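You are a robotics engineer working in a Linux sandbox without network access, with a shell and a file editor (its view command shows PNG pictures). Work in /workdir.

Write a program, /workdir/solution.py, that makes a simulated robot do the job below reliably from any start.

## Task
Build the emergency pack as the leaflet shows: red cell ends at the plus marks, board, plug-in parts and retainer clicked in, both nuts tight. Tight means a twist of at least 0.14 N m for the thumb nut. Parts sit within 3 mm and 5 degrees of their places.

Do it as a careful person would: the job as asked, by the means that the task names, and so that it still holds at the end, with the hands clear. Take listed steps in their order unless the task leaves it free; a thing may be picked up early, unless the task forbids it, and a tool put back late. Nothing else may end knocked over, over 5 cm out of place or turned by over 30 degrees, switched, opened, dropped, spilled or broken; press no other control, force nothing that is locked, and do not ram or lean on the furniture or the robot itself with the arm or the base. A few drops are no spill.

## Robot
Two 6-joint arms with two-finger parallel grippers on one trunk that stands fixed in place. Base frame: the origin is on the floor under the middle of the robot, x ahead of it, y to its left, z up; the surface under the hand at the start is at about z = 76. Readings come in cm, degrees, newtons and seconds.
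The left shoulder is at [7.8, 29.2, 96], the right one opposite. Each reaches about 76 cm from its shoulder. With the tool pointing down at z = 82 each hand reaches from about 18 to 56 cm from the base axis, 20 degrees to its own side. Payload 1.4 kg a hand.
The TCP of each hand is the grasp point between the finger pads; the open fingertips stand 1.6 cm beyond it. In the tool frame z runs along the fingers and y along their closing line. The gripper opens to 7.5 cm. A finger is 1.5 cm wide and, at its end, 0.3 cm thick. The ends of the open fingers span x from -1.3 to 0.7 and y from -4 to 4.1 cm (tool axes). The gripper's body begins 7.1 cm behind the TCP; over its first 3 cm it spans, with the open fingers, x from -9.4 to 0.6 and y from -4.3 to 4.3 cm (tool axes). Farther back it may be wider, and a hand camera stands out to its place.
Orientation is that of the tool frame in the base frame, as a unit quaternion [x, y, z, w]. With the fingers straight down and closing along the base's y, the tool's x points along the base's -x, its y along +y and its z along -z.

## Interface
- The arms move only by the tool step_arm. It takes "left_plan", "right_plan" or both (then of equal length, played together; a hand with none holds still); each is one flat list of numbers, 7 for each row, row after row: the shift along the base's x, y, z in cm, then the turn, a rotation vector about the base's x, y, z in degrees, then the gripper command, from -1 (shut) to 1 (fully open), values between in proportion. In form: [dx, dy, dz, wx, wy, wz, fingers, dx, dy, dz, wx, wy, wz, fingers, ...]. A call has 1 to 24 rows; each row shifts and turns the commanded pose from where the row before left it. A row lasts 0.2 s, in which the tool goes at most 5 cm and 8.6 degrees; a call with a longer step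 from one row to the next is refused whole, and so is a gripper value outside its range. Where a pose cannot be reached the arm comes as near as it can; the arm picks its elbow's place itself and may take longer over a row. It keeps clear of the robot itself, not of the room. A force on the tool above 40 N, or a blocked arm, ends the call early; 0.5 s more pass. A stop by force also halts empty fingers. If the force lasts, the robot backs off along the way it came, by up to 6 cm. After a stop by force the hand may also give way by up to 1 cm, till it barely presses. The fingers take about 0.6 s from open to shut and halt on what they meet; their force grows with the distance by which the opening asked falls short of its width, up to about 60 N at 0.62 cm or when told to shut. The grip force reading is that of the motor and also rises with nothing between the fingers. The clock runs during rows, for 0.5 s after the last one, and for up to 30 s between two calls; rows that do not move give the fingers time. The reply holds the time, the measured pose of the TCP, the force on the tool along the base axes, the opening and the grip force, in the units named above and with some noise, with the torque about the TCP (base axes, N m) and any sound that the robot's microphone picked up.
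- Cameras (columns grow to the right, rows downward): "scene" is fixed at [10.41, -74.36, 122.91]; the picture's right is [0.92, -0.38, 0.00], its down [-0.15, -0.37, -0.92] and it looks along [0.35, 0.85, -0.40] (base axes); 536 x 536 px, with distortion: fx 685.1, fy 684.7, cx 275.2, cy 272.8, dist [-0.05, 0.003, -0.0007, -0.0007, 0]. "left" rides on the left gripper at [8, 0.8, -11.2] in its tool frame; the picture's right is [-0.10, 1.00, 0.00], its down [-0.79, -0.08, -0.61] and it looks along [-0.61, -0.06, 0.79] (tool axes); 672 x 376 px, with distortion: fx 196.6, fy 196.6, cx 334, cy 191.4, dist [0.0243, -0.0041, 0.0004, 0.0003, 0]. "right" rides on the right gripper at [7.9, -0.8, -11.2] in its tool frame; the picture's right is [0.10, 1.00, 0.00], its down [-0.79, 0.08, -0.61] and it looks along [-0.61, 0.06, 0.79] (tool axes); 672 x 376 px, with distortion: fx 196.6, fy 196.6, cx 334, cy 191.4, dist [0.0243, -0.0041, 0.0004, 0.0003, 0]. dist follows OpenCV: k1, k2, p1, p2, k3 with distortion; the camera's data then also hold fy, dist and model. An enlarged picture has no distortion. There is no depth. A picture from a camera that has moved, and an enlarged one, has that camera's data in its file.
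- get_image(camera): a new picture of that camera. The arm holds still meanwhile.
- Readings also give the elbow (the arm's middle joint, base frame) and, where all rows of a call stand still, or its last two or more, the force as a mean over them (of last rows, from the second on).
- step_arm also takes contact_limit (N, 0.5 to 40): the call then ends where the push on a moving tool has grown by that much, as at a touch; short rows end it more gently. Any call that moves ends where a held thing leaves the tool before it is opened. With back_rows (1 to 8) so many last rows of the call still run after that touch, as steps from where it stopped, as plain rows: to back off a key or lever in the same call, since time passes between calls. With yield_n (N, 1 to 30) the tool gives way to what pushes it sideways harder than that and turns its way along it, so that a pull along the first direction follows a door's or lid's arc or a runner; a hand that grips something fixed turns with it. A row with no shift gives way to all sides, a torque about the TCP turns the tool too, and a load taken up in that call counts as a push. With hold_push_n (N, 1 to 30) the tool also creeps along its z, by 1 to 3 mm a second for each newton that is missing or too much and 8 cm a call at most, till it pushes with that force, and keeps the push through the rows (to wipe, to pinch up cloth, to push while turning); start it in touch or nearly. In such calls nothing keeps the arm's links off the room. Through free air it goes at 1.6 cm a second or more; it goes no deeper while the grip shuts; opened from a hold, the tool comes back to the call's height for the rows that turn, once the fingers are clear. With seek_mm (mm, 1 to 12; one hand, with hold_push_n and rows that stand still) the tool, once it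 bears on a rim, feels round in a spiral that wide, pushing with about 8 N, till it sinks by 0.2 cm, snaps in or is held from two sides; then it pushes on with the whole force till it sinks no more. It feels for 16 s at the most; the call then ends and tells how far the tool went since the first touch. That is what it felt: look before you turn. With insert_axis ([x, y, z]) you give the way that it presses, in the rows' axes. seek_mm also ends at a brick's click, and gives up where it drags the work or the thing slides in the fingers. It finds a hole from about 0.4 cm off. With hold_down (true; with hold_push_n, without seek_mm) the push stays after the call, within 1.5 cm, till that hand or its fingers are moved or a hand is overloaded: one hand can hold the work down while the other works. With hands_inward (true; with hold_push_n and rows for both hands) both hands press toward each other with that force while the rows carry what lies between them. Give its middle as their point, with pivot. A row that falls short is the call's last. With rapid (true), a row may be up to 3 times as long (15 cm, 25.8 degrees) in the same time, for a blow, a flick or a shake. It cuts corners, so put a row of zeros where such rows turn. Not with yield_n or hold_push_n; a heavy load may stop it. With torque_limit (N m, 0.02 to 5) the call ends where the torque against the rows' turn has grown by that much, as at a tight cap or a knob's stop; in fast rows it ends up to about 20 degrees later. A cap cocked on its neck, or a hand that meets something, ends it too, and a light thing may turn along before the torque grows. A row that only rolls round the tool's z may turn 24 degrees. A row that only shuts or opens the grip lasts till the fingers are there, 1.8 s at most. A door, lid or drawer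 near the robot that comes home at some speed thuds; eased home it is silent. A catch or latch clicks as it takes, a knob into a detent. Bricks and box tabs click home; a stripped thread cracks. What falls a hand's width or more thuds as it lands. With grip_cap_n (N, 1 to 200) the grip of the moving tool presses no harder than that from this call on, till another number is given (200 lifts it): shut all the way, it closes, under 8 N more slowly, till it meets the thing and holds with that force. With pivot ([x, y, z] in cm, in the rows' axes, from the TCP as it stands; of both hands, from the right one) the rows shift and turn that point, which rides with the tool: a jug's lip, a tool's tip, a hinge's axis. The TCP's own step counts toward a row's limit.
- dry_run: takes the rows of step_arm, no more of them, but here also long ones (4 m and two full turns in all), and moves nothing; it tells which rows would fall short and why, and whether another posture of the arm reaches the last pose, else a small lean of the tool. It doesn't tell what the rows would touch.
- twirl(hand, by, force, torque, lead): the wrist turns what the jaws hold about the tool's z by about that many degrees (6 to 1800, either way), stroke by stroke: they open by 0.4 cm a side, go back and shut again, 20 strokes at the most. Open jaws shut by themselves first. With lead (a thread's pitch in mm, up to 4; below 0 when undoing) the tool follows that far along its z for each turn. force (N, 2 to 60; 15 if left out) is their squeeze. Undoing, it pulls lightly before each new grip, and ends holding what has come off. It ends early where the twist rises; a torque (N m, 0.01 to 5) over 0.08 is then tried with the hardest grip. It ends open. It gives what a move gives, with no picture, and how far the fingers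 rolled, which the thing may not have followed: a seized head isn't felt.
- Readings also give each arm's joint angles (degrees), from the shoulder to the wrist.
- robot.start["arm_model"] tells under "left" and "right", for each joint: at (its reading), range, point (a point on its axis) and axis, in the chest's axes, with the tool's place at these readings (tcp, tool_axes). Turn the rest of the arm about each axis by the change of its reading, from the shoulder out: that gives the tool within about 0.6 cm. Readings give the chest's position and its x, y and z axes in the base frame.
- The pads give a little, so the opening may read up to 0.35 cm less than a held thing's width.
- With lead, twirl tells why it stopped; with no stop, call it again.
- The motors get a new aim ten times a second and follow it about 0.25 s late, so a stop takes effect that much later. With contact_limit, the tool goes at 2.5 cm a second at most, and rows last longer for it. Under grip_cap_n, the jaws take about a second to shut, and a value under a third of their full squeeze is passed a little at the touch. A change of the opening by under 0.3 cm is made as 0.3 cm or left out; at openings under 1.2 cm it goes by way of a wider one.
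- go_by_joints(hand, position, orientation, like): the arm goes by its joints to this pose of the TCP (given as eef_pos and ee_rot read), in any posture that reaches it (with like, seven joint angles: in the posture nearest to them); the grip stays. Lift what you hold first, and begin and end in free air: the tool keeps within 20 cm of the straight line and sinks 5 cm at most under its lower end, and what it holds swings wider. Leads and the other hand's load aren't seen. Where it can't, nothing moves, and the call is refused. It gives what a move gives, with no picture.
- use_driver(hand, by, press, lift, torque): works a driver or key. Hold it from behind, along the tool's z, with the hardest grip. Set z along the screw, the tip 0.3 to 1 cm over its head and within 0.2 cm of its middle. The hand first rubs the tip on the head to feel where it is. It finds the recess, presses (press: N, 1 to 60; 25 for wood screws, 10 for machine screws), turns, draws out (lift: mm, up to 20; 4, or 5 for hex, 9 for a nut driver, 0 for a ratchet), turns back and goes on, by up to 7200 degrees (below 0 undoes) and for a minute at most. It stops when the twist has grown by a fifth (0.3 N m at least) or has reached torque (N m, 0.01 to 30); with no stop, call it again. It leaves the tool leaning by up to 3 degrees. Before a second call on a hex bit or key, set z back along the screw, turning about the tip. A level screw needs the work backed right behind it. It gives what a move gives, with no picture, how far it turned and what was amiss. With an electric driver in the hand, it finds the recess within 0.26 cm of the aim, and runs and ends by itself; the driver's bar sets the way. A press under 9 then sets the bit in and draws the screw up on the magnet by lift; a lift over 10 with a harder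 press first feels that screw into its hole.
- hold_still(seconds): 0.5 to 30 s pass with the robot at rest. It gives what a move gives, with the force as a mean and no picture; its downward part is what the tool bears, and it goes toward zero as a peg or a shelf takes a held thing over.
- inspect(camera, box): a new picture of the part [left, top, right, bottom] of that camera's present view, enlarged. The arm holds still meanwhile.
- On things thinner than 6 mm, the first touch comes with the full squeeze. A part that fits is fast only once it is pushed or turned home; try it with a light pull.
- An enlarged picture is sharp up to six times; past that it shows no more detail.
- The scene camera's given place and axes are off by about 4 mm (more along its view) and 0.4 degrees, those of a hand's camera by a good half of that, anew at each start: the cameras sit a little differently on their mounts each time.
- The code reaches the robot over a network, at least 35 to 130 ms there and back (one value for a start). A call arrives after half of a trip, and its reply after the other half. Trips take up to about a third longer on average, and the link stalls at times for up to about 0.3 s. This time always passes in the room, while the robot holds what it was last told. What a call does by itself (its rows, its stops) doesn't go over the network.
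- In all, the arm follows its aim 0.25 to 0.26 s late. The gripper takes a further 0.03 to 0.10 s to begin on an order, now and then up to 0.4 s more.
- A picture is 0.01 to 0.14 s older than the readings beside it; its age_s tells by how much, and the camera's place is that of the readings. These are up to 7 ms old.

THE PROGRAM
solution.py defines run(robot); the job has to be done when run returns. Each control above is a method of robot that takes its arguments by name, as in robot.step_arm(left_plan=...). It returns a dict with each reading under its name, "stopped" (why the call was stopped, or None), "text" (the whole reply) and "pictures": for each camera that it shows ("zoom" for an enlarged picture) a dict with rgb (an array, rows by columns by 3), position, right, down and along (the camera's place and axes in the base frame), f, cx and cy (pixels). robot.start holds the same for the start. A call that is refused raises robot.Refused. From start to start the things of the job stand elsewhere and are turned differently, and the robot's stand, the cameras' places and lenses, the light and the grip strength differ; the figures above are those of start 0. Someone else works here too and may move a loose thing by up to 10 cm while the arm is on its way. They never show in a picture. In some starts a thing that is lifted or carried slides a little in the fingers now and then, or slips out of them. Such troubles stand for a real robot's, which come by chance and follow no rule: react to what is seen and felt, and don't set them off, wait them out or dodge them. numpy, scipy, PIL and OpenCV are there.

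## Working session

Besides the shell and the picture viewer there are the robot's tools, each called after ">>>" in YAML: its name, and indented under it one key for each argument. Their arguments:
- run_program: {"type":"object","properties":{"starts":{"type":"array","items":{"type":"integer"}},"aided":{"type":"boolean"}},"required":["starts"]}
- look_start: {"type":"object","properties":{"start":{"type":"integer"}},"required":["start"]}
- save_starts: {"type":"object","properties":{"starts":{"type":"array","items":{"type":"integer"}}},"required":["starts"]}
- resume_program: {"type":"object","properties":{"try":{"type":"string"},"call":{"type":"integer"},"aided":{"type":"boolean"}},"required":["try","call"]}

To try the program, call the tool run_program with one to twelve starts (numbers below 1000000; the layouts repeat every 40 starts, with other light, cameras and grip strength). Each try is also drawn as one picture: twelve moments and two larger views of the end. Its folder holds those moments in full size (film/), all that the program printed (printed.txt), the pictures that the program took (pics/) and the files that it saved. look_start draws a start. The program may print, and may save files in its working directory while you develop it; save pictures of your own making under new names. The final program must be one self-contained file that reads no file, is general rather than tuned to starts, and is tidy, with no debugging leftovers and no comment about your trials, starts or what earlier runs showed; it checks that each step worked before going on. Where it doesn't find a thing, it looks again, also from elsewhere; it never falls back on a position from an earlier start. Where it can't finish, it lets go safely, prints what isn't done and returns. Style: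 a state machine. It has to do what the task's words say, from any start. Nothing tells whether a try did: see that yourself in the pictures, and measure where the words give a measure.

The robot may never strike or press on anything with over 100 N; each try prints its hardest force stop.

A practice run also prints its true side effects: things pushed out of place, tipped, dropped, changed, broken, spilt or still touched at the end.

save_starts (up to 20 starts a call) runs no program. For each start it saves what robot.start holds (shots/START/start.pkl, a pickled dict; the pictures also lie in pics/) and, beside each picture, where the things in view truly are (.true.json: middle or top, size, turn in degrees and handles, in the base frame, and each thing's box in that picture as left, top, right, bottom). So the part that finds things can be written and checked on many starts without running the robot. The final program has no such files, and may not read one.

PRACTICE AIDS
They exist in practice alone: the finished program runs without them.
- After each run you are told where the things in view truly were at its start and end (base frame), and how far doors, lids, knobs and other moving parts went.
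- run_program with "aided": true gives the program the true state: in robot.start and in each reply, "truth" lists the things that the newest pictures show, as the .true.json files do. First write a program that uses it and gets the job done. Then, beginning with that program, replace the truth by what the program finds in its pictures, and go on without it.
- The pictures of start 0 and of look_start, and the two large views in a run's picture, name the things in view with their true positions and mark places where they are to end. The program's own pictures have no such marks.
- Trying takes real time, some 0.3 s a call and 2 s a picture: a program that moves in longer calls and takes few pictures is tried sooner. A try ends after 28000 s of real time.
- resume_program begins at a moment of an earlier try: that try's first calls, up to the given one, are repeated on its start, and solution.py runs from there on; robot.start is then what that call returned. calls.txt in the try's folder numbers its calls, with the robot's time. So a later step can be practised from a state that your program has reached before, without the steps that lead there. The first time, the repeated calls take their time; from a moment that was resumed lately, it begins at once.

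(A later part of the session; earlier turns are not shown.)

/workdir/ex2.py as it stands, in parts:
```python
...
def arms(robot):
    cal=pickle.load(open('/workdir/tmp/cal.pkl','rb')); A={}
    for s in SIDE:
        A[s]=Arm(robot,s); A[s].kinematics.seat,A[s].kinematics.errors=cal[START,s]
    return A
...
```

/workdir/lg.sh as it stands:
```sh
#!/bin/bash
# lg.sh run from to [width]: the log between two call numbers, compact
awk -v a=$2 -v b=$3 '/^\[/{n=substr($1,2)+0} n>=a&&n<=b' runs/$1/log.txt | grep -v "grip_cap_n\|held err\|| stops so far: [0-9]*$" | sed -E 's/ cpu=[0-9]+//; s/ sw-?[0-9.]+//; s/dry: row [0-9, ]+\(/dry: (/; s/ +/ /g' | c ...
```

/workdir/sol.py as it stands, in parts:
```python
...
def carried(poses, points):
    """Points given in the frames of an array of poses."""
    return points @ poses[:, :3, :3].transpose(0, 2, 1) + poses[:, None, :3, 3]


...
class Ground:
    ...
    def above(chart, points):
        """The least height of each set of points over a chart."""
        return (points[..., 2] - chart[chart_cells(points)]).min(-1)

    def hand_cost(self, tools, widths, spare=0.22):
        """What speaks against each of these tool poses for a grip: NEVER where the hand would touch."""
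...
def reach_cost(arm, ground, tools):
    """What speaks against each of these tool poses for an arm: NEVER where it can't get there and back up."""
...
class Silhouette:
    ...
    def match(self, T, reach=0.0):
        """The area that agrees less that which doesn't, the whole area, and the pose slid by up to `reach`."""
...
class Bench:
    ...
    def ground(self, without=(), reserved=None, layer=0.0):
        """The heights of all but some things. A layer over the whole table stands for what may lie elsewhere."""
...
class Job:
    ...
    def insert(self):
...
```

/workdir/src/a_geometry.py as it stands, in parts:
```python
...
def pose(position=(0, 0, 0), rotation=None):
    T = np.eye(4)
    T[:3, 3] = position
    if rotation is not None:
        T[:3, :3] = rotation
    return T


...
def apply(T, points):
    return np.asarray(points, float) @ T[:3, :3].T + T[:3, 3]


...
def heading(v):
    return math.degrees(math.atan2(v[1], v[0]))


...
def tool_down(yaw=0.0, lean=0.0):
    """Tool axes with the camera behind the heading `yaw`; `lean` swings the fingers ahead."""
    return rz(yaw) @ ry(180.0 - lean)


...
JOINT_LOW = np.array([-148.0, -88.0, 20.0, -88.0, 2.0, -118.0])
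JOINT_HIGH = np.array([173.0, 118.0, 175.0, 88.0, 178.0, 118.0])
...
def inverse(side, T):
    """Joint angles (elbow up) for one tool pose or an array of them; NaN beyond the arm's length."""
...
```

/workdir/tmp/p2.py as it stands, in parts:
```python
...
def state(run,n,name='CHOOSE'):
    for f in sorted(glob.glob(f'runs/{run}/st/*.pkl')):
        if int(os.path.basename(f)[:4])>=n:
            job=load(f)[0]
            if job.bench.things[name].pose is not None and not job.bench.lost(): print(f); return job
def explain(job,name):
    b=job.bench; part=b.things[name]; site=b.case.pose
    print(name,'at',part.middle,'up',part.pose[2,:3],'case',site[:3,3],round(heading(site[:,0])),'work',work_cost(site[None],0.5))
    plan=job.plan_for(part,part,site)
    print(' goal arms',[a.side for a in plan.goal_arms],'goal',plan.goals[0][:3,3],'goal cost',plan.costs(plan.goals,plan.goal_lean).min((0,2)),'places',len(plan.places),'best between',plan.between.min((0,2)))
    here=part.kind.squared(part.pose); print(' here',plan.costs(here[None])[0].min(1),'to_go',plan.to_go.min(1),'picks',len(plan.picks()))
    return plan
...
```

```bash
cd /workdir && ./lg.sh 033_start13 655 1800 170 | grep -v "^ [0-9]* held_\|descend\|^\[.*CHOOSE\|RECOVER\|^ -> \|dry:" | awk '!/view/ || c++<0' | head -150
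```

```text
[664] t=781 CARRY mains
 hover right [ 42.3 -19.72 79.53] lean/y (10, 10) q [ 5. 36. 104. 41. 80. 84.]
 #667 step_arm {} F [0.2, -0.1, 0.0] g 0.1 M -0.01 o 1.35 z 82.43 | stopped in row 19 (right hand): the held thing left the tool; the commanded pose is now the measured o
 TROUBLE the right arm was stopped in row 19 (right hand): the held thing left the tool; the commanded pose is now the measured one
[670] t=795 LOCATE mains
 examine [ 42.4 -19.88 77. ] ['mains']
 examine [ 44.12 -19.12 77.3 ] ['mains']
 examine [ 41.88 -18.38 77.3 ] ['mains']
 examine [39.12 -7.62 76.6 ] ['mains']
 examine [41.62 -6.62 77.3 ] ['mains']
 examine [ 40.88 -30.88 76.6 ] ['mains']
 examine [ 40.62 -20.38 76.6 ] ['mains']
[777] t=981 LOCATE mains
 examine [ 42.4 -19.88 77. ] ['mains']
 examine [ 43.62 -18.88 77.3 ] ['mains']
 found mains [ 42.16 -19.45 77.8 ] up [ 0. -0. 1.] yaw x/y 100 -170 err [-1.34 -0.45 -0.2 ] (true yaw 36.0 tilt 68)
[899] t=1131 LOCATE mains
[899] t=1131 PICK mains
 pick right mains [ 42.16 -19.45 77.8 ] width 2.30 lean/y (0, 10) q [ 9. 34. 105. 41. 90. 90.]
 103 mains s0.51 n161 moved [ 0.18 0.45 -0.07] [-0.6 0. 0.2]
 TROUBLE the mains is not where it was
[906] t=1157 LOCATE mains
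 examine [ 42.16 -19.45 77.8 ] ['mains']
 found mains [ 42.49 -19.29 77.35] up [-0.94 0.02 0.33] yaw x/y 103 -171 err [-1.01 -0.29 -0.65] (true yaw 36.0 tilt 68)
[914] t=1166 LOCATE mains
[914] t=1166 PICK lamp
 pick left lamp [66.84 36.42 76.55] width 1.80 lean/y (35, 77) q [ -8. 66. 52. 28. 78. -18.]
 106 lamp s0.67 n164 moved [ 0.01 -0.05 -0.05] [ 0.1 -0.2 0.5]
[929] t=1186 CARRY lamp
 hover left [39.39 20.92 77.72] lean/y (37, 150) q [ 26. 30. 119. 28. 127. 85.]
[932] t=1192 SET_DOWN lamp
[943] t=1201 PICK lamp
 pick right lamp [40.03 22. 76.55] width 1.80 lean/y (50, 150) q [56. 57. 80. -7. 87. -2.]
 109 lamp s0.73 n161 moved [-0.2 -0.14 -0.25] [-0. 0. -1.4]
[963] t=1226 CARRY lamp
 hover right [45.1 4.51 78.62] lean/y (40, -120) q [ 57. 67. 62. 49. 130. -94.]
[967] t=1234 SET_DOWN lamp
[981] t=1246 PICK lamp
 pick right lamp [46.15 3.86 77. ] width 1.80 lean/y (5, -120) q [ 47. 65. 50. 64. 95. -103.]
 112 lamp s0.81 n132 moved [-0.04 0.02 -0. ] [0.3 0.5 0. ]
[995] t=1261 CARRY lamp
 hover right [ 41.85 -17.05 79.83] lean/y (5, -170) q [ 28. 38. 97. 46. 95. -71.]
[998] t=1265 INSERT lamp
 115 board s0.79 n427 moved [ 0.11 -0.03 -0.02] [-0. 0.1 -0.1]
 117 board s0.76 n380 moved [ 0.02 0. -0.02] [-0. 0.1 -0. ]
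 #1019 step_arm {} F [-0.1, 1.8, 12.9] g 57.2 M 0.0 o 1.68 z 79.78 | | heard: snap
 push 0.80:2 0.70:1 0.54:2 0.31:1 0.25:4 0.24:4 0.20:7 0.16:8 0.12:10 0.12:12 -0.02:14*
 entered 0.16
[1023] t=1285 CHECK lamp
 118 board s0.78 n633 moved [-0.03 -0.04 0.03] [0. 0.2 0. ]
 119 seat_lamp s0.89 n115 moved [ 0.02 -0. 0.04] [ 0.8 -0.4 0.4]
 truth in case lamp [ 8.42 -0.06 1.9 ] want [ 8.4 -0. 1.9] yaw 180.0 tilt 0 case [40.2, -9.2, 78.5] -80.0
[1025] t=1286 PICK button
 pick right button [41.63 12.38 76.55] width 1.10 lean/y (45, -152) q [ 40. 68. 49. 51. 46. -74.]
 spin 0.0 up -0.00 yaw 48.3
 120 button s0.88 n171 moved [ 0.1 -0.17 -0.11] [ 0.1 0.1 -0.1]
 spin 0.0 up 0.00 yaw 25.9
[1038] t=1302 CARRY button
 hover right [ 39.41 -45.04 79.05] lean/y (45, -30) q [-47. 51. 98. 47. 47. 66.]
[1042] t=1313 SET_DOWN button
 spin 0.0 up 1.00 yaw 60.2
[1051] t=1320 PICK button
 pick right button [ 40.1 -43.85 77.7 ] width 1.10 lean/y (0, 60) q [-23. 41. 92. 46. 90. 7.]
 spin -1.5 up 1.00 yaw 58.4
 123 button s0.87 n161 moved [0.03 0.09 0.11] [-0.3 0. -0.2]
 spin 0.0 up 1.00 yaw 58.5
[1065] t=1337 CARRY button
 hover right [ 41.7 -15.55 80.1 ] lean/y (0, 10) q [ 15. 34. 103. 43. 90. 96.]
[1068] t=1342 INSERT button
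 spin -1.5 up 1.00 yaw 7.8
 126 board s0.87 n480 moved [ 0.02 0.07 -0.04] [-0.4 0.1 0. ]
 spin 0.0 up 1.00 yaw 9.8
 128 board s0.87 n463 moved [ 0.04 -0.08 -0. ] [-0.3 0.1 -0. ]
 #1091 step_arm {} F [-0.3, -0.8, 5.5] g 56.8 M 0.0 o 0.96 z 79.82 | | heard: snap
 push 0.83:1 0.69:-0 0.50:0 0.38:-0 0.21:-1 0.11:1 0.07:3 0.01:6 -0.06:5*
 entered -0.01
[1095] t=1365 CHECK button
 129 board s0.86 n380 moved [-0.03 0.05 0.01] [-0.3 0.1 0.1]
 130 seat_button s0.89 n144 moved [-0.01 0.03 0.07] [-0.1 -0.1 0. ]
 truth in case button [ 6.4 -0.01 2.6 ] want [ 6.4 -0. 2.6] yaw -89.0 tilt 0 case [40.2, -9.2, 78.5] -80.0
 TROUBLE there is no way to go on with the mains
[1097] t=1366 LOCATE mains
 examine [ 42.49 -19.29 77.35] ['mains']
 examine [ 44.12 -19.12 77.3 ] ['mains']
 examine [ 41.62 -19.12 76.6 ] ['mains']
 examine [39.38 -7.88 76.6 ] ['mains']
 examine [41.62 -7.38 77.3 ] ['mains']
 examine [ 53.88 -25.12 76.6 ] ['mains']
[1199] t=1542 LOCATE mains
 examine [ 42.49 -19.29 77.35] ['mains']
 examine [ 43.88 -19.12 77.3 ] ['mains']
 examine [ 41.38 -19.38 76.6 ] ['mains']
 examine [39.38 -7.88 76.6 ] ['mains']
 found mains [39.81 -7.8 77.95] up [ 0.03 1. -0.09] yaw x/y -79 172 err [-3.69 11.2 -0.05] (true yaw 19.0 tilt 79)
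[1321] t=1690 LOCATE mains
 TROUBLE there is no way to go on with the mains
[1321] t=1690 LOCATE mains
 examine [39.81 -7.8 77.95] ['mains']
 examine [ 44.12 -19.12 77.3 ] ['mains']
 found mains [ 42.3 -19.35 77.8 ] up [-0.07 -0.01 1. ] yaw x/y 100 -170 err [-1.2 -0.35 -0.2 ] (true yaw 19.0 tilt 79)
[1377] t=1788 LOCATE mains
[1377] t=1788 PICK mains
 pick right mains [ 42.3 -19.35 77.8 ] width 2.30 lean/y (4, 10) q [ 11. 34. 105. 41. 94. 91.]
 162 mains s0.60 n118 moved [-0.44 0.57 -0.07] [3.7 0.3 0. ]
 TROUBLE the mains has been moved
[1384] t=1813 PICK mains
 pick right mains [ 41.86 -18.8 77.73] width 2.30 lean/y (10, 10) q [ 6. 35. 106. 39. 80. 86.]
 163 mains s0.65 n132 moved [ 0.47 -0.33 0.02] [-2.9 0.6 -0.4]
 TROUBLE the fingers meet something beside the mains
[1398] t=1828 LOCATE mains
 examine [ 42.33 -19.12 77.75] ['mains']
 found mains [ 42.36 -19.28 77.8 ] up [0.32 0.03 0.95] yaw x/y 99 -170 err [-1.14 -0.28 -0.2 ] (true yaw 10.0 tilt 85)
[1406] t=1835 LOCATE mains
[1406] t=1835 PICK mains
 pick right mains [ 42.36 -19.28 77.8 ] width 2.30 lean/y (14, 10) q [ 3. 38. 102. 43. 77. 83.]
 166 mains s0.62 n161 moved [-0.04 -0.06 -0.04] [ 1.5 -0.4 -0.2]
 TROUBLE the fingers meet something beside the mains
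[1418] t=1852 LOCATE mains
 examine [ 42.31 -19.35 77.75] ['mains']
 examine [ 43.88 -18.88 77.3 ] ['mains']
 examine [39.38 -7.88 76.6 ] ['mains']
 examine [ 41.12 -19.38 76.6 ] ['mains']
 examine [ 45.12 -16.88 76.6 ] ['mains']
[1516] t=2034 LOCATE mains
 examine [ 42.31 -19.35 77.75] ['mains']
 found mains [ 43.83 -18.79 78. ] up [-0.84 -0.54 0.08] yaw x/y -171 -1 err [ 0.33 0.21 -0. ] (true yaw 10.0 tilt 85)
[1590] t=2106 LOCATE mains
[1590] t=2106 PICK mains
 pick right mains [ 43.83 -18.79 78. ] width 2.00 lean/y (9, 92) q [16. 56. 66. 67. 93. 15.]
 186 mains s0.82 n203 moved [-0.04 -0.18 0.01] [-0.2 0.2 -0.1]
[1606] t=2131 CARRY mains
 hover right [ 39.75 -43.57 78.04] lean/y (25, 29) q [-19. 26. 122. 13. 106. 39.]
[1609] t=2137 SET_DOWN mains
[1622] t=2148 PICK mains
 pick right mains [ 40.07 -44.04 76.55] width 2.30 lean/y (50, 120) q [-39. 28. 132. -2. 44. -60.]
 189 mains s0.91 n147 moved [0.1 0.01 0.17] [-0.5 0.2 -0.7]
[1637] t=2165 CARRY mains
 hover right [ 39.49 -44.88 78.5 ] lean/y (40, -30) q [-46. 48. 101. 43. 52. 70.]
 #1639 step_arm {} F [0.4, -0.6, 0.4] g 43.9 M 0.06 o 0.0 z 83.71 | stopped in row 4 (right hand): the held thing left the tool; the commanded pose is now the measured on
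 TROUBLE the right arm was stopped in row 4 (right hand): the held thing left the tool; the commanded pose is now the measured one
[1642] t=2171 LOCATE mains
 examine [ 38.34 -44.48 77. ] ['mains']
 found mains [ 37.44 -45.37 76.55] up [-1. -0. 0.] yaw x/y 155 118 err [0.44 0.03 0.05] (true yaw 23.0 tilt 90)
[1650] t=2181 LOCATE mains
[1650] t=2181 PICK mains
 pick right mains [ 37.44 -45.37 76.55] width 2.30 lean/y (0, 118) q [-20. 37. 104. 39. 90. -48.]
 193 mains s0.78 n248 moved [ 0.16 -0.03 0.07] [-0.1 0.1 0. ]
[1666] t=2197 CARRY mains
 hover right [ 39.77 -44.37 77.86] lean/y (0, -30) q [-30. 34. 109. 37. 90. 90.]
[1670] t=2206 SET_DOWN mains
```

```bash
cd /workdir && python3 - <<'EOF'
import re,glob,collections
rows=collections.defaultdict(list)
for f in sorted(glob.glob('runs/03[0-3]*/log.txt')):
    views=[]
    for l in open(f):
        if l.startswith('  examine'): views=[]
        m=re.match(r'\s+view \d+ (\w+) ([-\d.]+) s([-\d.]+) a([-\d.]+)',l)
        if m: views.append(tuple(map(float,m.groups()[1:])))
        m=re.match(r'  found (\w+).*err \[([^\]]*)\]',l)
        if m and views:
            e=[float(x) for x in m.group(2).split()]; 
            rows[m.group(1)].append((round(sum(v[2] for v in views)/len(views),2),views[-1][0],round((e[0]**2+e[1]**2)**.5,1)))
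for k,v in rows.items():
    v=[x for x in sorted(v) if x[2]<3]; print(k,len(v),v[:6],'| low merit',sorted(v,key=lambda x:x[1])[:3])
EOF
cat src/d_vision.py | sed -n 1,300p | grep -n "^def \|^class \|    def "
```

```text
board 37 [(-0.07, 0.84, 0.3), (-0.05, 0.84, 0.4), (-0.04, 0.82, 0.7), (-0.01, 0.84, 0.4), (0.01, 0.84, 0.2), (0.01, 0.84, 0.3)] | low merit [(-0.04, 0.82, 0.7), (0.09, 0.82, 0.6), (0.1, 0.82, 0.8)]
block 29 [(1.0, 0.66, 0.4), (1.0, 0.67, 0.9), (1.0, 0.68, 0.6), (1.0, 0.68, 0.6), (1.0, 0.69, 0.8), (1.0, 0.7, 0.6)] | low merit [(1.0, 0.66, 0.4), (1.0, 0.67, 0.9), (1.0, 0.68, 0.6)]
rest 29 [(1.0, 0.44, 0.2), (1.0, 0.45, 0.4), (1.0, 0.46, 0.5), (1.0, 0.48, 0.6), (1.0, 0.48, 0.8), (1.0, 0.49, 0.6)] | low merit [(1.0, 0.44, 0.2), (1.0, 0.45, 0.4), (1.0, 0.46, 0.5)]
cell 100 [(0.45, 0.83, 1.0), (0.48, 0.71, 0.4), (0.5, 0.71, 0.4), (0.55, 0.87, 0.5), (0.56, 0.63, 1.2), (0.57, 0.75, 0.8)] | low merit [(0.76, 0.6, 0.9), (0.56, 0.63, 1.2), (0.69, 0.69, 1.7)]
nut 83 [(0.1, 0.73, 0.7), (0.24, 0.76, 1.8), (0.31, 0.77, 0.5), (0.49, 0.77, 1.0), (0.53, 0.79, 1.0), (0.54, 0.78, 1.0)] | low merit [(0.84, 0.71, 0.4), (0.58, 0.72, 0.5), (0.1, 0.73, 0.7)]
selector 37 [(0.79, 0.84, 1.5), (0.83, 0.86, 1.0), (0.84, 0.82, 1.3), (0.85, 0.83, 0.6), (0.85, 0.83, 0.6), (0.85, 0.83, 0.9)] | low merit [(0.89, 0.78, 1.3), (0.86, 0.79, 0.4), (0.9, 0.8, 1.1)]
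button 32 [(0.36, 0.83, 1.0), (0.46, 0.85, 1.1), (0.56, 0.93, 1.1), (0.68, 0.44, 0.5), (0.68, 0.89, 0.9), (0.71, 0.88, 0.7)] | low merit [(0.68, 0.44, 0.5), (0.36, 0.83, 1.0), (0.93, 0.83, 0.4)]
mains 41 [(-0.35, 0.54, 1.1), (-0.34, 0.61, 1.4), (-0.17, 0.53, 1.2), (0.24, 0.41, 1.2), (0.6, 0.92, 0.7), (0.6, 0.93, 0.7)] | low merit [(0.24, 0.41, 1.2), (0.8, 0.45, 0.4), (0.79, 0.51, 0.6)]
fuse 37 [(0.61, 0.82, 0.4), (0.65, 0.82, 0.8), (0.65, 0.85, 0.7), (0.66, 0.83, 0.7), (0.66, 0.87, 0.6), (0.67, 0.84, 0.7)] | low merit [(0.81, 0.78, 0.8), (0.82, 0.78, 0.7), (0.74, 0.81, 0.6)]
retainer 33 [(0.28, 0.8, 1.3), (0.32, 0.72, 0.7), (0.32, 0.82, 0.7), (0.33, 0.78, 0.9), (0.38, 0.78, 0.8), (0.38, 0.84, 1.2)] | low merit [(0.73, 0.53, 0.7), (0.67, 0.69, 1.2), (0.69, 0.69, 1.2)]
lamp 30 [(-0.09, 0.64, 0.3), (-0.03, 0.64, 0.9), (0.1, 0.7, 0.8), (0.11, 0.64, 1.2), (0.18, 0.73, 1.0), (0.18, 0.77, 0.8)] | low merit [(-0.09, 0.64, 0.3), (-0.03, 0.64, 0.9), (0.11, 0.64, 1.2)]
case 21 [(-0.55, 0.74, 0.9), (-0.54, 0.73, 1.0), (-0.54, 0.77, 0.8), (-0.42, 0.75, 0.6), (-0.41, 0.74, 0.5), (-0.32, 0.77, 0.9)] | low merit [(-0.54, 0.73, 1.0), (0.53, 0.73, 0.2), (-0.55, 0.74, 0.9)]
cover 10 [(0.48, 0.93, 0.2), (0.48, 0.98, 0.6), (0.49, 0.98, 0.7), (0.6, 0.91, 0.8), (0.64, 0.99, 0.8), (0.74, 0.97, 0.7)] | low merit [(0.6, 0.91, 0.8), (0.48, 0.93, 0.2), (0.74, 0.97, 0.7)]
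5:def fill(image, pixels, value):
11:class View:
14:    def __init__(self, picture, camera):
25:    def pixels(self, points):
29:    def project(self, points):
32:    def ray(self, pixels):
36:    def on_plane(self, pixels, z):
40:    def within(self, pixels, border=3):
43:    def screened(self, points):
51:    def clear(self):
59:    def scale(self, point):
64:    def tints(self):
69:    def colours(self, pixels):
76:    def slopes(self, slack):
94:def visible_edges(shape, T, view, spacing=6.0, most=900):
109:def distinct(pixels, normals, ranks, spacing):
122:def edge_points(shape, T, view, spacing=6.0, most=900):
133:def edge_pixels(points, directions, T, view):
142:def edge_candidates(view, pixels, normals, reach):
158:def nudge(T, step):
163:class Fit:
166:    def __init__(self, T, support=0.0, information=None, count=0):
170:def fit_edges(shape, T, views, spread, reaches=(8, 4, 3), prior=None):
216:def search_edges(shape, poses, view, reach, slack=3.0, keep=3, axes=(X, Y)):
240:def across_sight(view, point):
247:def find_shape(shape, T, view, spread, reach):
256:def find_large_shape(shape, T, view, spread, reach=1.5):
271:def find_spin(shape, T, view):
275:    def score(spin):
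289:def spread_about(T, centre, shifts, turns, axes=np.eye(3)):
```

```bash
cd /workdir && cat > tmp/e1.py <<'EOF'
import sys; sys.path.insert(0,'tmp')
from p2 import *
job=state('033_start14',467,'fuse'); b=job.bench; part=b.things['fuse']
plan=explain(job,'fuse'); print(part.pose); print('leaflet',b.leaflet[:3,3],heading(b.leaflet[:,0]))
arm=job.worker.arms[0]; print(arm.side,arm.kinematics.errors[:6])
tools=part.pose@plan.grasps; lean=np.degrees(np.arccos(np.clip(-tools[:,2,2],-1,1)))
ok=(lean<80)&(np.abs(tools[:,2,1])<0.6)
for k in np.flatnonzero(ok):
    T=tools[k]; q=inverse('left',T); 
    if np.isnan(q).any(): continue
    print(round(lean[k]),'y_z %.2f'%T[2,1],'w',plan.widths[k],'q',(q-arm.kinematics.errors[:6]).round(),'reach',reach_cost(arm,plan.ground,T[None])[0].round(1),'hand',plan.ground.hand_cost(T[None],plan.widths[k:k+1])[0].round(1), 'body',plan.ground.above(plan.ground.wide,carried(T[None],BODY_POINTS)).round(2))
# how far can the pinch point get?
for ln in range(30,75,5):
  best=0
  for r in np.arange(55,80,0.1):
    T=pose([6+r,30,76.5],tool_down(0,ln))@pose(-PINCH); q=inverse('left',T)
    if not np.isnan(q).any() and (q>JOINT_LOW+1).all() and (q<JOINT_HIGH-1).all(): best=r; Tb=T; qb=q
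  print(ln,round(best,1),qb.round(),'body over table',(apply(Tb,BODY_POINTS)[:,2].min()-76).round(2))
EOF
./py tmp/e1.py; sed -n 110,172p src/a_geometry.py
```

```text
runs/033_start14/st/0527_CHOOSE.pkl
fuse at [76.05 37.96 76.5 ] up [ 1. -0. -0.] case [43.51  4.47 76.  ] -100 work [1.33]
 goal arms ['left', 'right'] goal [43.76  5.85 76.9 ] goal cost [0.   0.62] places 214 best between [0. 0.]
 here [1000000. 1000000.] to_go [0.   0.62] picks 0
[[ 0.   -0.92 -0.38 76.43]
 [ 0.    0.38 -0.92 38.89]
 [ 1.   -0.   -0.   76.5 ]
 [ 0.    0.    0.    1.  ]]
leaflet [68.75  5.75 76.  ] 12.0
left [-0.03  0.36  0.14 -0.22  1.33 -2.27]
40 y_z -0.00 w 2.0 q [-14.  91.  16.  39.  66. 153.] reach 1000029.0 hand 1000001.6 body [1.07]
45 y_z -0.00 w 2.0 q [-14.  83.  37.  21.  64. 154.] reach 1000027.7 hand 1000002.8 body [-0.06]
45 y_z -0.00 w 2.0 q [-14.  84.  35.  22.  64. 154.] reach 1000028.0 hand 1000003.0 body [-0.27]
50 y_z -0.00 w 2.0 q [-15.  81.  46.  10.  61. 156.] reach 1000029.3 hand 1000003.9 body [-1.17]
50 y_z -0.00 w 2.0 q [-15.  82.  44.  10.  61. 156.] reach 1000029.5 hand 1000004.1 body [-1.37]
55 y_z -0.00 w 2.0 q [-15.  81.  51.  -0.  59. 158.] reach 1000031.7 hand 1000005.0 body [-2.28]
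55 y_z -0.00 w 2.0 q [-15.  82.  49.   0.  59. 158.] reach 1000031.8 hand 1000005.2 body [-2.45]
60 y_z 0.00 w 2.0 q [-13.  84.  30.  11.  59. -17.] reach 1.3 hand 1000006.7 body [-1.48]
60 y_z 0.00 w 2.0 q [-13.  86.  27.  12.  59. -17.] reach 2.3 hand 1000006.8 body [-1.63]
60 y_z -0.00 w 2.0 q [-16.  82.  54. -10.  56. 161.] reach 1000034.6 hand 1000006.1 body [-3.36]
60 y_z -0.00 w 2.0 q [-15.  83.  52.  -9.  56. 161.] reach 1000034.8 hand 1000006.2 body [-3.51]
65 y_z 0.00 w 2.0 q [-13.  80.  43.  -3.  56. -15.] reach 0.1 hand 1000008.2 body [-2.96]
65 y_z 0.00 w 2.0 q [-13.  81.  41.  -2.  57. -15.] reach 0.2 hand 1000008.3 body [-3.09]
65 y_z -0.00 w 2.0 q [-16.  84.  55. -18.  54. 164.] reach 1000038.2 hand 1000007.1 body [-4.42]
65 y_z -0.00 w 2.0 q [-16.  85.  53. -18.  55. 164.] reach 1000038.3 hand 1000007.2 body [-4.55]
70 y_z 0.00 w 2.0 q [-14.  79.  50. -15.  55. -12.] reach 0.0 hand 1000009.6 body [-4.41]
70 y_z 0.00 w 2.0 q [-14.  80.  48. -14.  55. -12.] reach 0.0 hand 1000009.7 body [-4.52]
70 y_z -0.00 w 2.0 q [-16.  87.  54. -27.  53. 167.] reach 1000042.3 hand 1000008.1 body [-5.44]
70 y_z -0.00 w 2.0 q [-16.  88.  53. -26.  53. 167.] reach 1000042.4 hand 1000008.2 body [-5.54]
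75 y_z 0.00 w 2.0 q [-15.  79.  54. -25.  53.  -9.] reach 0.0 hand 1000011.0 body [-5.83]
75 y_z 0.00 w 2.0 q [-14.  80.  53. -25.  53.  -9.] reach 0.0 hand 1000011.1 body [-5.9]
75 y_z -0.00 w 2.0 q [-16.  91.  51. -34.  52. 171.] reach 1000047.1 hand 1000009.1 body [-6.41]
75 y_z -0.00 w 2.0 q [-16.  92.  50. -33.  52. 171.] reach 1000047.2 hand 1000009.2 body [-6.49]
80 y_z 0.00 w 2.0 q [-15.  81.  57. -35.  52.  -5.] reach 0.0 hand 1000012.4 body [-7.19]
80 y_z 0.00 w 2.0 q [-15.  82.  55. -35.  52.  -5.] reach 0.0 hand 1000012.4 body [-7.25]
80 y_z -0.00 w 2.0 q [-16.  96.  46. -40.  51. 174.] reach 1000052.4 hand 1000010.0 body [-7.33]
80 y_z -0.00 w 2.0 q [-16.  97.  44. -39.  51. 174.] reach 1000052.5 hand 1000010.1 body [-7.38]
30 62.0 [-0. 80. 23. 47. 90. -0.] body over table 6.02
35 64.2 [-0. 82. 21. 42. 90. -0.] body over table 4.87
40 66.2 [-0. 82. 23. 35. 90. -0.] body over table 3.68
45 68.2 [-0. 84. 21. 29. 90. -0.] body over table 2.46
50 70.0 [-0. 86. 22. 22. 90. -0.] body over table 1.23
55 71.6 [-0. 87. 23. 15. 90. -0.] body over table -0.13
60 73.1 [-0. 89. 22.  9. 90. -0.] body over table -1.61
65 74.3 [-0. 91. 23.  1. 90. -0.] body over table -3.07
70 75.3 [-0. 93. 23. -6. 90. -0.] body over table -4.5
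def arm_base(side):
    return np.array([6.0, -30.0 * SIDE[side], 96.0])


def arm_frames(side, q):
    """Places and axes of the six joints, and the pose of the tool."""
    s = SIDE[side]
    R1 = rz(s * q[0])
    R2, R3, R4 = (R1 @ ry(sum(q[1:k])) for k in (2, 3, 4))
    R5 = R4 @ rx(s * (q[4] - 90.0))
    R6 = R5 @ rz(s * q[5])
    p1 = arm_base(side)
    p2 = p1 + R1[:, 0] * SHOULDER_OUT
    p3 = p2 + R2[:, 2] * UPPER_ARM
    p4 = p3 + R3 @ FOREARM
    p5 = p4 + R4[:, 2] * WRIST_LINK
    points = np.array([p1, p2, p3, p4, p5, p5])
    axes = np.array([s * Z, R1[:, 1], R1[:, 1], R1[:, 1], s * R4[:, 0], s * R5[:, 2]])
    return points, axes, pose(p5 + R6 @ WRIST_TO_TCP, R6)


def forward(side, q):
    return arm_frames(side, q)[2]


def inverse(side, T):
    """Joint angles (elbow up) for one tool pose or an array of them; NaN beyond the arm's length."""
    s, R = SIDE[side], T[..., :3, :3]
    wrist = T[..., :3, 3] - R @ WRIST_TO_TCP - arm_base(side)
    radius, azimuth = np.hypot(wrist[..., 0], wrist[..., 1]), np.arctan2(wrist[..., 1], wrist[..., 0])
    c, n = np.cos(azimuth)[..., None], np.sin(azimuth)[..., None]
    ahead, aside = c * R[..., 0, :] + n * R[..., 1, :], c * R[..., 1, :] - n * R[..., 0, :]
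    swing = -np.arcsin(np.clip(aside[..., 2], -1, 1))
    pitch = np.arctan2(ahead[..., 2], R[..., 2, 2]) % (2 * math.pi)
    roll = np.arctan2(aside[..., 0], aside[..., 1])
    out = radius - SHOULDER_OUT - WRIST_LINK * np.sin(pitch)
    up = wrist[..., 2] - WRIST_LINK * np.cos(pitch)
    fore = np.linalg.norm(FOREARM)
    cosine = (out * out + up * up - UPPER_ARM ** 2 - fore ** 2) / (2 * UPPER_ARM * fore)
    bend = np.arccos(np.where(np.abs(cosine) <= 1, cosine, np.nan))
    q2 = np.arctan2(out, up) - np.arctan2(fore * np.sin(bend), UPPER_ARM + fore * np.cos(bend))
    q3 = bend - math.atan2(FOREARM[0], FOREARM[2])
    return np.degrees(np.stack([s * azimuth, q2, q3, pitch - q2 - q3, math.pi / 2 + s * swing, s * roll], -1))


def joint_room(side, T):
    """Degrees left to the nearest joint limit at a tool pose; negative where out of reach."""
    q = inverse(side, T)
    return np.nan_to_num(np.minimum(q - JOINT_LOW, JOINT_HIGH - q).min(-1), nan=-99.0)


def gravity_torques(side, q):
    """Rough torques (N m) that the arm's own weight puts on its joints."""
    p, axes, T = arm_frames(side, q)
    centres = np.array([(p[1] + p[2]) / 2, (p[2] + p[3]) / 2, (p[3] + p[4]) / 2, apply(T, [-3, 0, -11])])
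    weights = np.array([9.8, 7.8, 3.9, 6.9]) * (np.array([1, 2, 3, 5]) >= np.arange(6)[:, None])
    lever = (weights[:, :, None] * (centres - p[:, None])).sum(1) / 100
    return lever[:, 0] * axes[:, 1] - lever[:, 1] * axes[:, 0]


def camera_mount(side):
    """The drawn pose of a hand's camera (x right, y down, z ahead) in its tool frame."""
    return pose([7.95, -0.77 * SIDE[side], -11.22], rz(-5.6 * SIDE[side]) @ ry(-37.7) @ rz(90))
```

View /workdir/shots/14/pics/000_scene.png

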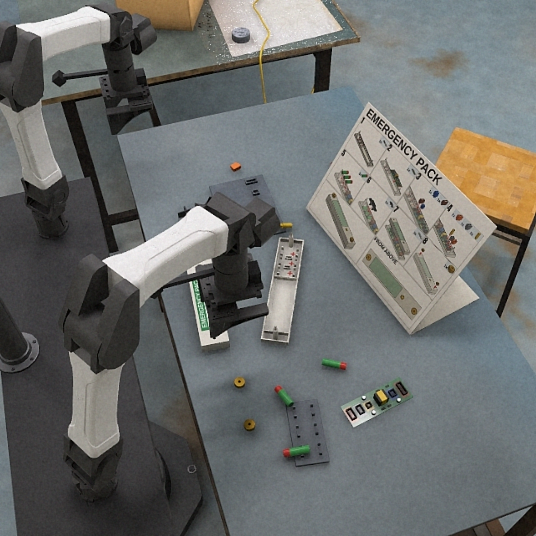

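```bash
cd /workdir && ./lg.sh 033_start15 1100 1420 190 | grep -v "^ [0-9]* held_\|^\[.*CHOOSE\|RECOVER\|^ -> \|dry:\|view " | head -90
```

```text
[1104] t=1271 CARRY cell 1
 hover left [44.95 21.12 78.87] lean/y (14, 80) q [ 13. 36. 102. 28. 91. 2.]
[1107] t=1278 INSERT cell 1
 132 case s0.41 n742 moved [-0.18 -0.33 0.18] [ 0.1 -0.3 0.2]
 TROUBLE the case is not where it was
[1113] t=1285 LOCATE cell 1
 examine [43.55 10.52 78.47] ['case']
 found case [43.4 10.4 78.47] up [ 0. -0. 1.] yaw x/y -100 -10 err [-0.8 -0.3 -0.03] (true yaw -100.0 tilt 0)
[1124] t=1306 LOCATE cell 1
[1124] t=1306 CARRY cell 1
 hover left [44.68 20.63 78.88] lean/y (15, 80) q [ 14. 35. 103. 27. 91. 4.]
[1130] t=1317 INSERT cell 1
 136 case s0.81 n745 moved [0.13 0.17 0.03] [-0.1 0. -0. ]
 138 case s0.82 n750 moved [-0.02 -0.08 0.02] [ 0. 0.1 -0.1]
 descend 0.63:1 0.59:1 0.35:1 0.19:1 0.01:0
 entered 0.01
[1149] t=1333 CHECK cell 1
 139 case s0.80 n921 moved [ 0.01 -0.04 0.08] [-0.2 0.1 0. ]
 140 seat_cell 1 s0.89 n124 moved [-0.04 0.05 -0.09] [-0.5 0. 0.1]
 truth in case cell 1 [-10.34 -0.1 1.2 ] want [-10.3 0.01 1.11] yaw 0.0 tilt 12 case [44.2, 10.7, 78.5] -100.0
[1151] t=1334 PICK cell 2
 pick right cell 2 [ 49.53 -24.25 76.72] width 1.43 lean/y (0, 138) q [ 11. 56. 68. 56. 90. -37.]
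 141 cell 2 s0.85 n164 moved [ 0.02 0. -0.1 ] [-0.5 0.5 -0.1]
 descend 0.91:-0 0.40:-0 0.04:-1
[1170] t=1356 CARRY cell 2
 hover right [38.1 -9.96 78.04] lean/y (1, 120) q [32. 44. 91. 44. 90. 2.]
[1173] t=1360 SET_DOWN cell 2
 descend 0.99:0 0.76:-0 0.54:1 0.47:4 0.52:-0
[1183] t=1368 PICK cell 2
 pick left cell 2 [37.97 -9.98 76.72] width 1.43 lean/y (0, -60) q [ 56. 65. 50. 65. 90. -93.]
 144 cell 2 s0.87 n162 moved [ 0.16 0.12 -0.1 ] [ 0.1 -0.2 0.4]
 descend 1.01:0 0.51:0 -0.02:-0
[1201] t=1391 CARRY cell 2
 hover left [44.8 17.82 78.72] lean/y (2, 80) q [17. 51. 76. 55. 90. 7.]
[1205] t=1400 INSERT cell 2
 147 case s0.79 n904 moved [-0.04 -0.05 0.02] [-0.1 -0. 0. ]
 149 case s0.77 n937 moved [-0.02 0. -0.01] [-0. 0.2 -0. ]
 descend 0.60:-1 0.51:0 0.34:0 0.18:1 0.11:-1 -0.07:0
 entered -0.07
[1228] t=1420 CHECK cell 2
 150 case s0.76 n768 moved [0. 0.06 0.06] [-0. 0.1 -0. ]
 151 seat_cell 2 s0.83 n132 moved [0.01 0.06 0.07] [ 0.1 0.6 -0. ]
 truth in case cell 2 [-7.53 0.09 1.2 ] want [-7.5 0.01 1.11] yaw 0.0 tilt 10 case [44.2, 10.7, 78.5] -100.0
[1230] t=1421 PICK cell 3
 pick right cell 3 [ 45.7 -33.91 76.72] width 1.43 lean/y (25, -158) q [ 11. 38. 113. 24. 115. -102.]
 152 cell 3 s0.85 n146 moved [ 0.09 -0. 0.03] [-0.2 0.1 0.2]
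 descend 1.06:1 0.71:-0 0.18:1 -0.06:-0
[1247] t=1441 CARRY cell 3
 hover right [43.69 15.21 78.6 ] lean/y (24, -100) q [ 60. 79. 28. 64. 112. -112.]
[1250] t=1448 INSERT cell 3
 155 case s0.76 n679 moved [ 0.1 -0.02 0.01] [-0. 0.1 0.1]
 157 case s0.78 n652 moved [0.12 0.1 0.11] [ 0.2 0. -0.1]
 descend 0.37:1 0.25:0 0.22:-1 -0.05:0
 entered -0.05
[1270] t=1466 CHECK cell 3
 158 case s0.75 n733 moved [-0.12 -0.13 0.08] [ 0.1 0.1 -0.1]
 159 seat_cell 3 s0.80 n102 moved [-0.01 0.03 -0.01] [ 0.1 0. -0.1]
 truth in case cell 3 [-4.67 -0.01 1.2 ] want [-4.7 0.01 1.11] yaw 0.0 tilt 11 case [44.2, 10.7, 78.5] -100.0
[1272] t=1467 PICK retainer
 pick right retainer [52.52 5.93 76.9 ] width 1.22 lean/y (30, 133) q [36. 64. 54. 32. 87. -6.]
 160 retainer s0.76 n350 moved [ 0.01 0.01 -0.19] [-0.2 0. 0.2]
 descend 1.63:-0 1.03:0 0.75:1 0.25:0 -0.06:0
[1290] t=1487 CARRY retainer
 hover right [ 47.13 -36.44 77.9 ] lean/y (30, 60) q [ -6. 32. 115. 5. 103. 21.]
[1293] t=1493 SET_DOWN retainer
 descend 0.99:-1 0.76:-1 0.53:-0 0.48:4 0.52:1
[1303] t=1502 PICK retainer
 pick right retainer [ 48.2 -36.03 76.9 ] width 3.60 lean/y (50, 150) q [-24. 42. 102. 29. 40. -81.]
 163 retainer s0.70 n463 moved [ 0.01 0.1 -0.09] [0.1 0.2 1.2]
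 descend 0.97:0 0.46:2 0.10:0 -0.07:2
[1317] t=1518 CARRY retainer
 hover right [ 36.28 -10.49 79.76] lean/y (41, 30) q [11. 48. 99. 49. 52. 66.]
[1321] t=1527 SET_DOWN retainer
 descend 1.06:0 0.79:1 0.61:3 0.53:6 0.60:2
[1332] t=1536 PICK retainer
 pick left retainer [35.96 -9.87 77.45] width 1.04 lean/y (0, 120) q [48. 64. 49. 67. 90. 78.]
 166 retainer s0.87 n195 moved [-0.15 0.14 -0.08] [-0. 0.4 0.6]
 descend 0.62:0 0.17:-0 0.04:0
[1351] t=1558 CARRY retainer
 hover left [44.84 17.84 80.04] lean/y (1, 170) q [11. 38. 96. 45. 90. 91.]
[1354] t=1563 INSERT retainer
 169 case s0.82 n336 moved [-0.1 -0.05 0.01] [ 0. -0. -0.]
 171 case s0.86 n416 moved [-0.04 0.01 -0.01] [0. 0.1 0.1]
 #1380 step_arm {} F [0.1, 1.7, 12.4] g 54.0 M -0.06 o 1.08 z 80.08 | | heard: snap
 push 0.76:2 0.66:2 0.53:3 0.35:2 0.24:2 0.12:5 0.09:5 0.07:6 -0.00:10 -0.04:12 -0.11:13*
 entered 0.03
[1383] t=1587 CHECK retainer
 172 case s0.78 n586 moved [ 0.04 -0.08 0.03] [ 0.1 0. -0. ]
 173 seat_retainer s0.80 n166 moved [-0.03 0.03 -0.02] [-0.1 3.3 -0. ]
 truth in case retainer [-7.41 0.01 1.8 ] want [-7.5 0. 1.65] yaw 0.0 tilt 0 case [44.2, 10.7, 78.5] -100.0
```

```bash
cd /workdir && ./lg.sh 033_start56 1290 1700 210 | grep -v "^ [0-9]* held_\|^\[.*CHOOSE\|RECOVER\|^ -> \|dry:\|view " | head -70
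```

```text
[1290] t=1537 INSERT nut 1
 175 case s0.69 n158 moved [ 0.19 -0.12 0.01] [ 0. -0.2 -0. ]
 177 case s0.69 n194 moved [ 0.11 -0.08 -0.02] [-0. -0. -0.2]
 178 stud s0.73 n16 [-0.09 0.02 0. ]
 180 case s0.67 n272 moved [-0.04 0.01 0.06] [ 0.1 -0.8 0. ]
 181 stud s0.61 n13 [-0.08 0.08 0. ]
 stud at [ 35.17 -15.36 79.93]
 descend 1.46:0 1.28:-0 1.13:2 1.10:6 1.08:8 1.14:3
 entered 0.84
[1315] t=1563 THREAD nut 1
 182 case s0.86 n88 moved [ 0.02 -0.17 0. ] [ 0. -0.3 -0. ]
 183 case s0.82 n82 moved [-0.05 0. -0.04] [ 0. -0.3 0. ]
 caught False
[1321] t=1572 CARRY nut 1
 hover right [ 35.02 -15.12 81.78] lean/y (1, -149) q [ 35. 23. 117. 41. 91. -85.]
[1325] t=1581 INSERT nut 1
 185 case s0.72 n214 moved [-0.05 -0.03 0.02] [ 0. -0. -0.1]
 187 case s0.71 n198 moved [ 0.14 -0.08 -0.04] [-0.1 0.1 -0.2]
 188 stud s0.70 n12 [-0.09 0.01 0. ]
 190 case s0.64 n261 moved [-0.07 0.06 0.07] [ 0.1 -0.7 0.1]
 191 stud s0.70 n11 [-0.08 0.08 0. ]
 stud at [ 35.16 -15.52 79.93]
 descend 1.51:1 1.35:2 1.18:1 1.15:6 1.11:8 1.15:4 1.16:1
 entered 0.86
[1347] t=1605 THREAD nut 1
 192 case s0.88 n88 moved [ 0.03 -0.2 -0.04] [-0. -0.1 -0.1]
 193 case s0.86 n84 moved [-0.01 -0.01 -0.05] [-0.1 -0.1 -0. ]
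 caught False
[1353] t=1615 CARRY nut 1
 hover right [ 35.01 -15.12 81.77] lean/y (0, -149) q [ 35. 23. 117. 41. 90. -86.]
[1357] t=1624 INSERT nut 1
 195 case s0.72 n282 moved [-0.03 0.01 0.1 ] [-0.1 -1.1 0.2]
 197 case s0.67 n198 moved [ 0.03 -0.03 -0.08] [-0.2 0.1 -0.4]
 198 stud s0.78 n12 [-0.1 0. 0. ]
 200 case s0.67 n219 moved [-0.08 0.05 -0.02] [0. 0.2 0.2]
 201 stud s0.55 n7 [-0.05 0.07 0. ]
 stud at [ 35.15 -15.61 79.82]
 descend 1.53:0 1.39:1 1.23:0 1.12:0 0.94:0 0.85:0 0.69:0 0.58:2 0.32:0 0.28:6 0.25:8 0.29:4 0.33:2
 entered 0.03
[1388] t=1655 THREAD nut 1
 202 case s0.87 n88 moved [-0.03 -0.15 -0.1 ] [ 0.1 0. -0.1]
 203 case s0.84 n96 moved [ 0.01 0.03 -0.04] [-0. 0. 0.]
 caught False
[1394] t=1664 CARRY nut 1
 hover right [ 35.01 -15.12 81.77] lean/y (1, -149) q [ 35. 23. 117. 41. 91. -85.]
[1398] t=1674 INSERT nut 1
 205 case s0.70 n170 moved [ 0.06 -0.05 0.1 ] [-0.1 -1.1 -0.1]
 207 case s0.67 n202 moved [ 0.03 -0.03 -0.02] [-0. 0.3 -0.3]
 208 stud s0.89 n16 [-0.09 -0. 0. ]
 210 case s0.67 n203 moved [-0.05 0.04 -0.03] [-0. 0. -0.]
 211 stud s0.76 n12 [-0.09 0.04 0. ]
 stud at [ 35.09 -15.7 79.91]
 descend 1.50:1 1.37:1 1.21:2 1.17:5 1.21:2
 entered 0.91
[1423] t=1699 THREAD nut 1
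 212 case s0.84 n99 moved [ 0.07 -0.24 -0.06] [-0. 0.1 0. ]
 213 case s0.88 n164 moved [-0.01 0.1 -0.03] [-0.1 -0. -0.1]
 caught False
[1429] t=1709 CARRY nut 1
 hover right [ 35.01 -15.12 81.77] lean/y (1, -149) q [ 35. 23. 117. 41. 91. -85.]
[1433] t=1719 INSERT nut 1
 215 case s0.76 n182 moved [-0.04 0.02 0.09] [-0.1 -1. 0.3]
 217 case s0.69 n205 moved [-0.03 -0.01 -0.02] [-0.1 0.4 -0.2]
 218 stud s0.80 n16 [-0.09 -0.02 0. ]
 220 case s0.60 n253 moved [-0.06 0.02 -0.05] [0. 0.4 0.1]
 221 stud s0.61 n14 [-0.09 0.02 0. ]
 stud at [ 35.09 -15.73 79.86]
 descend 1.47:0 1.33:1 1.27:3 1.25:5 1.30:1
 entered 1.00
[1455] t=1742 THREAD nut 1
```

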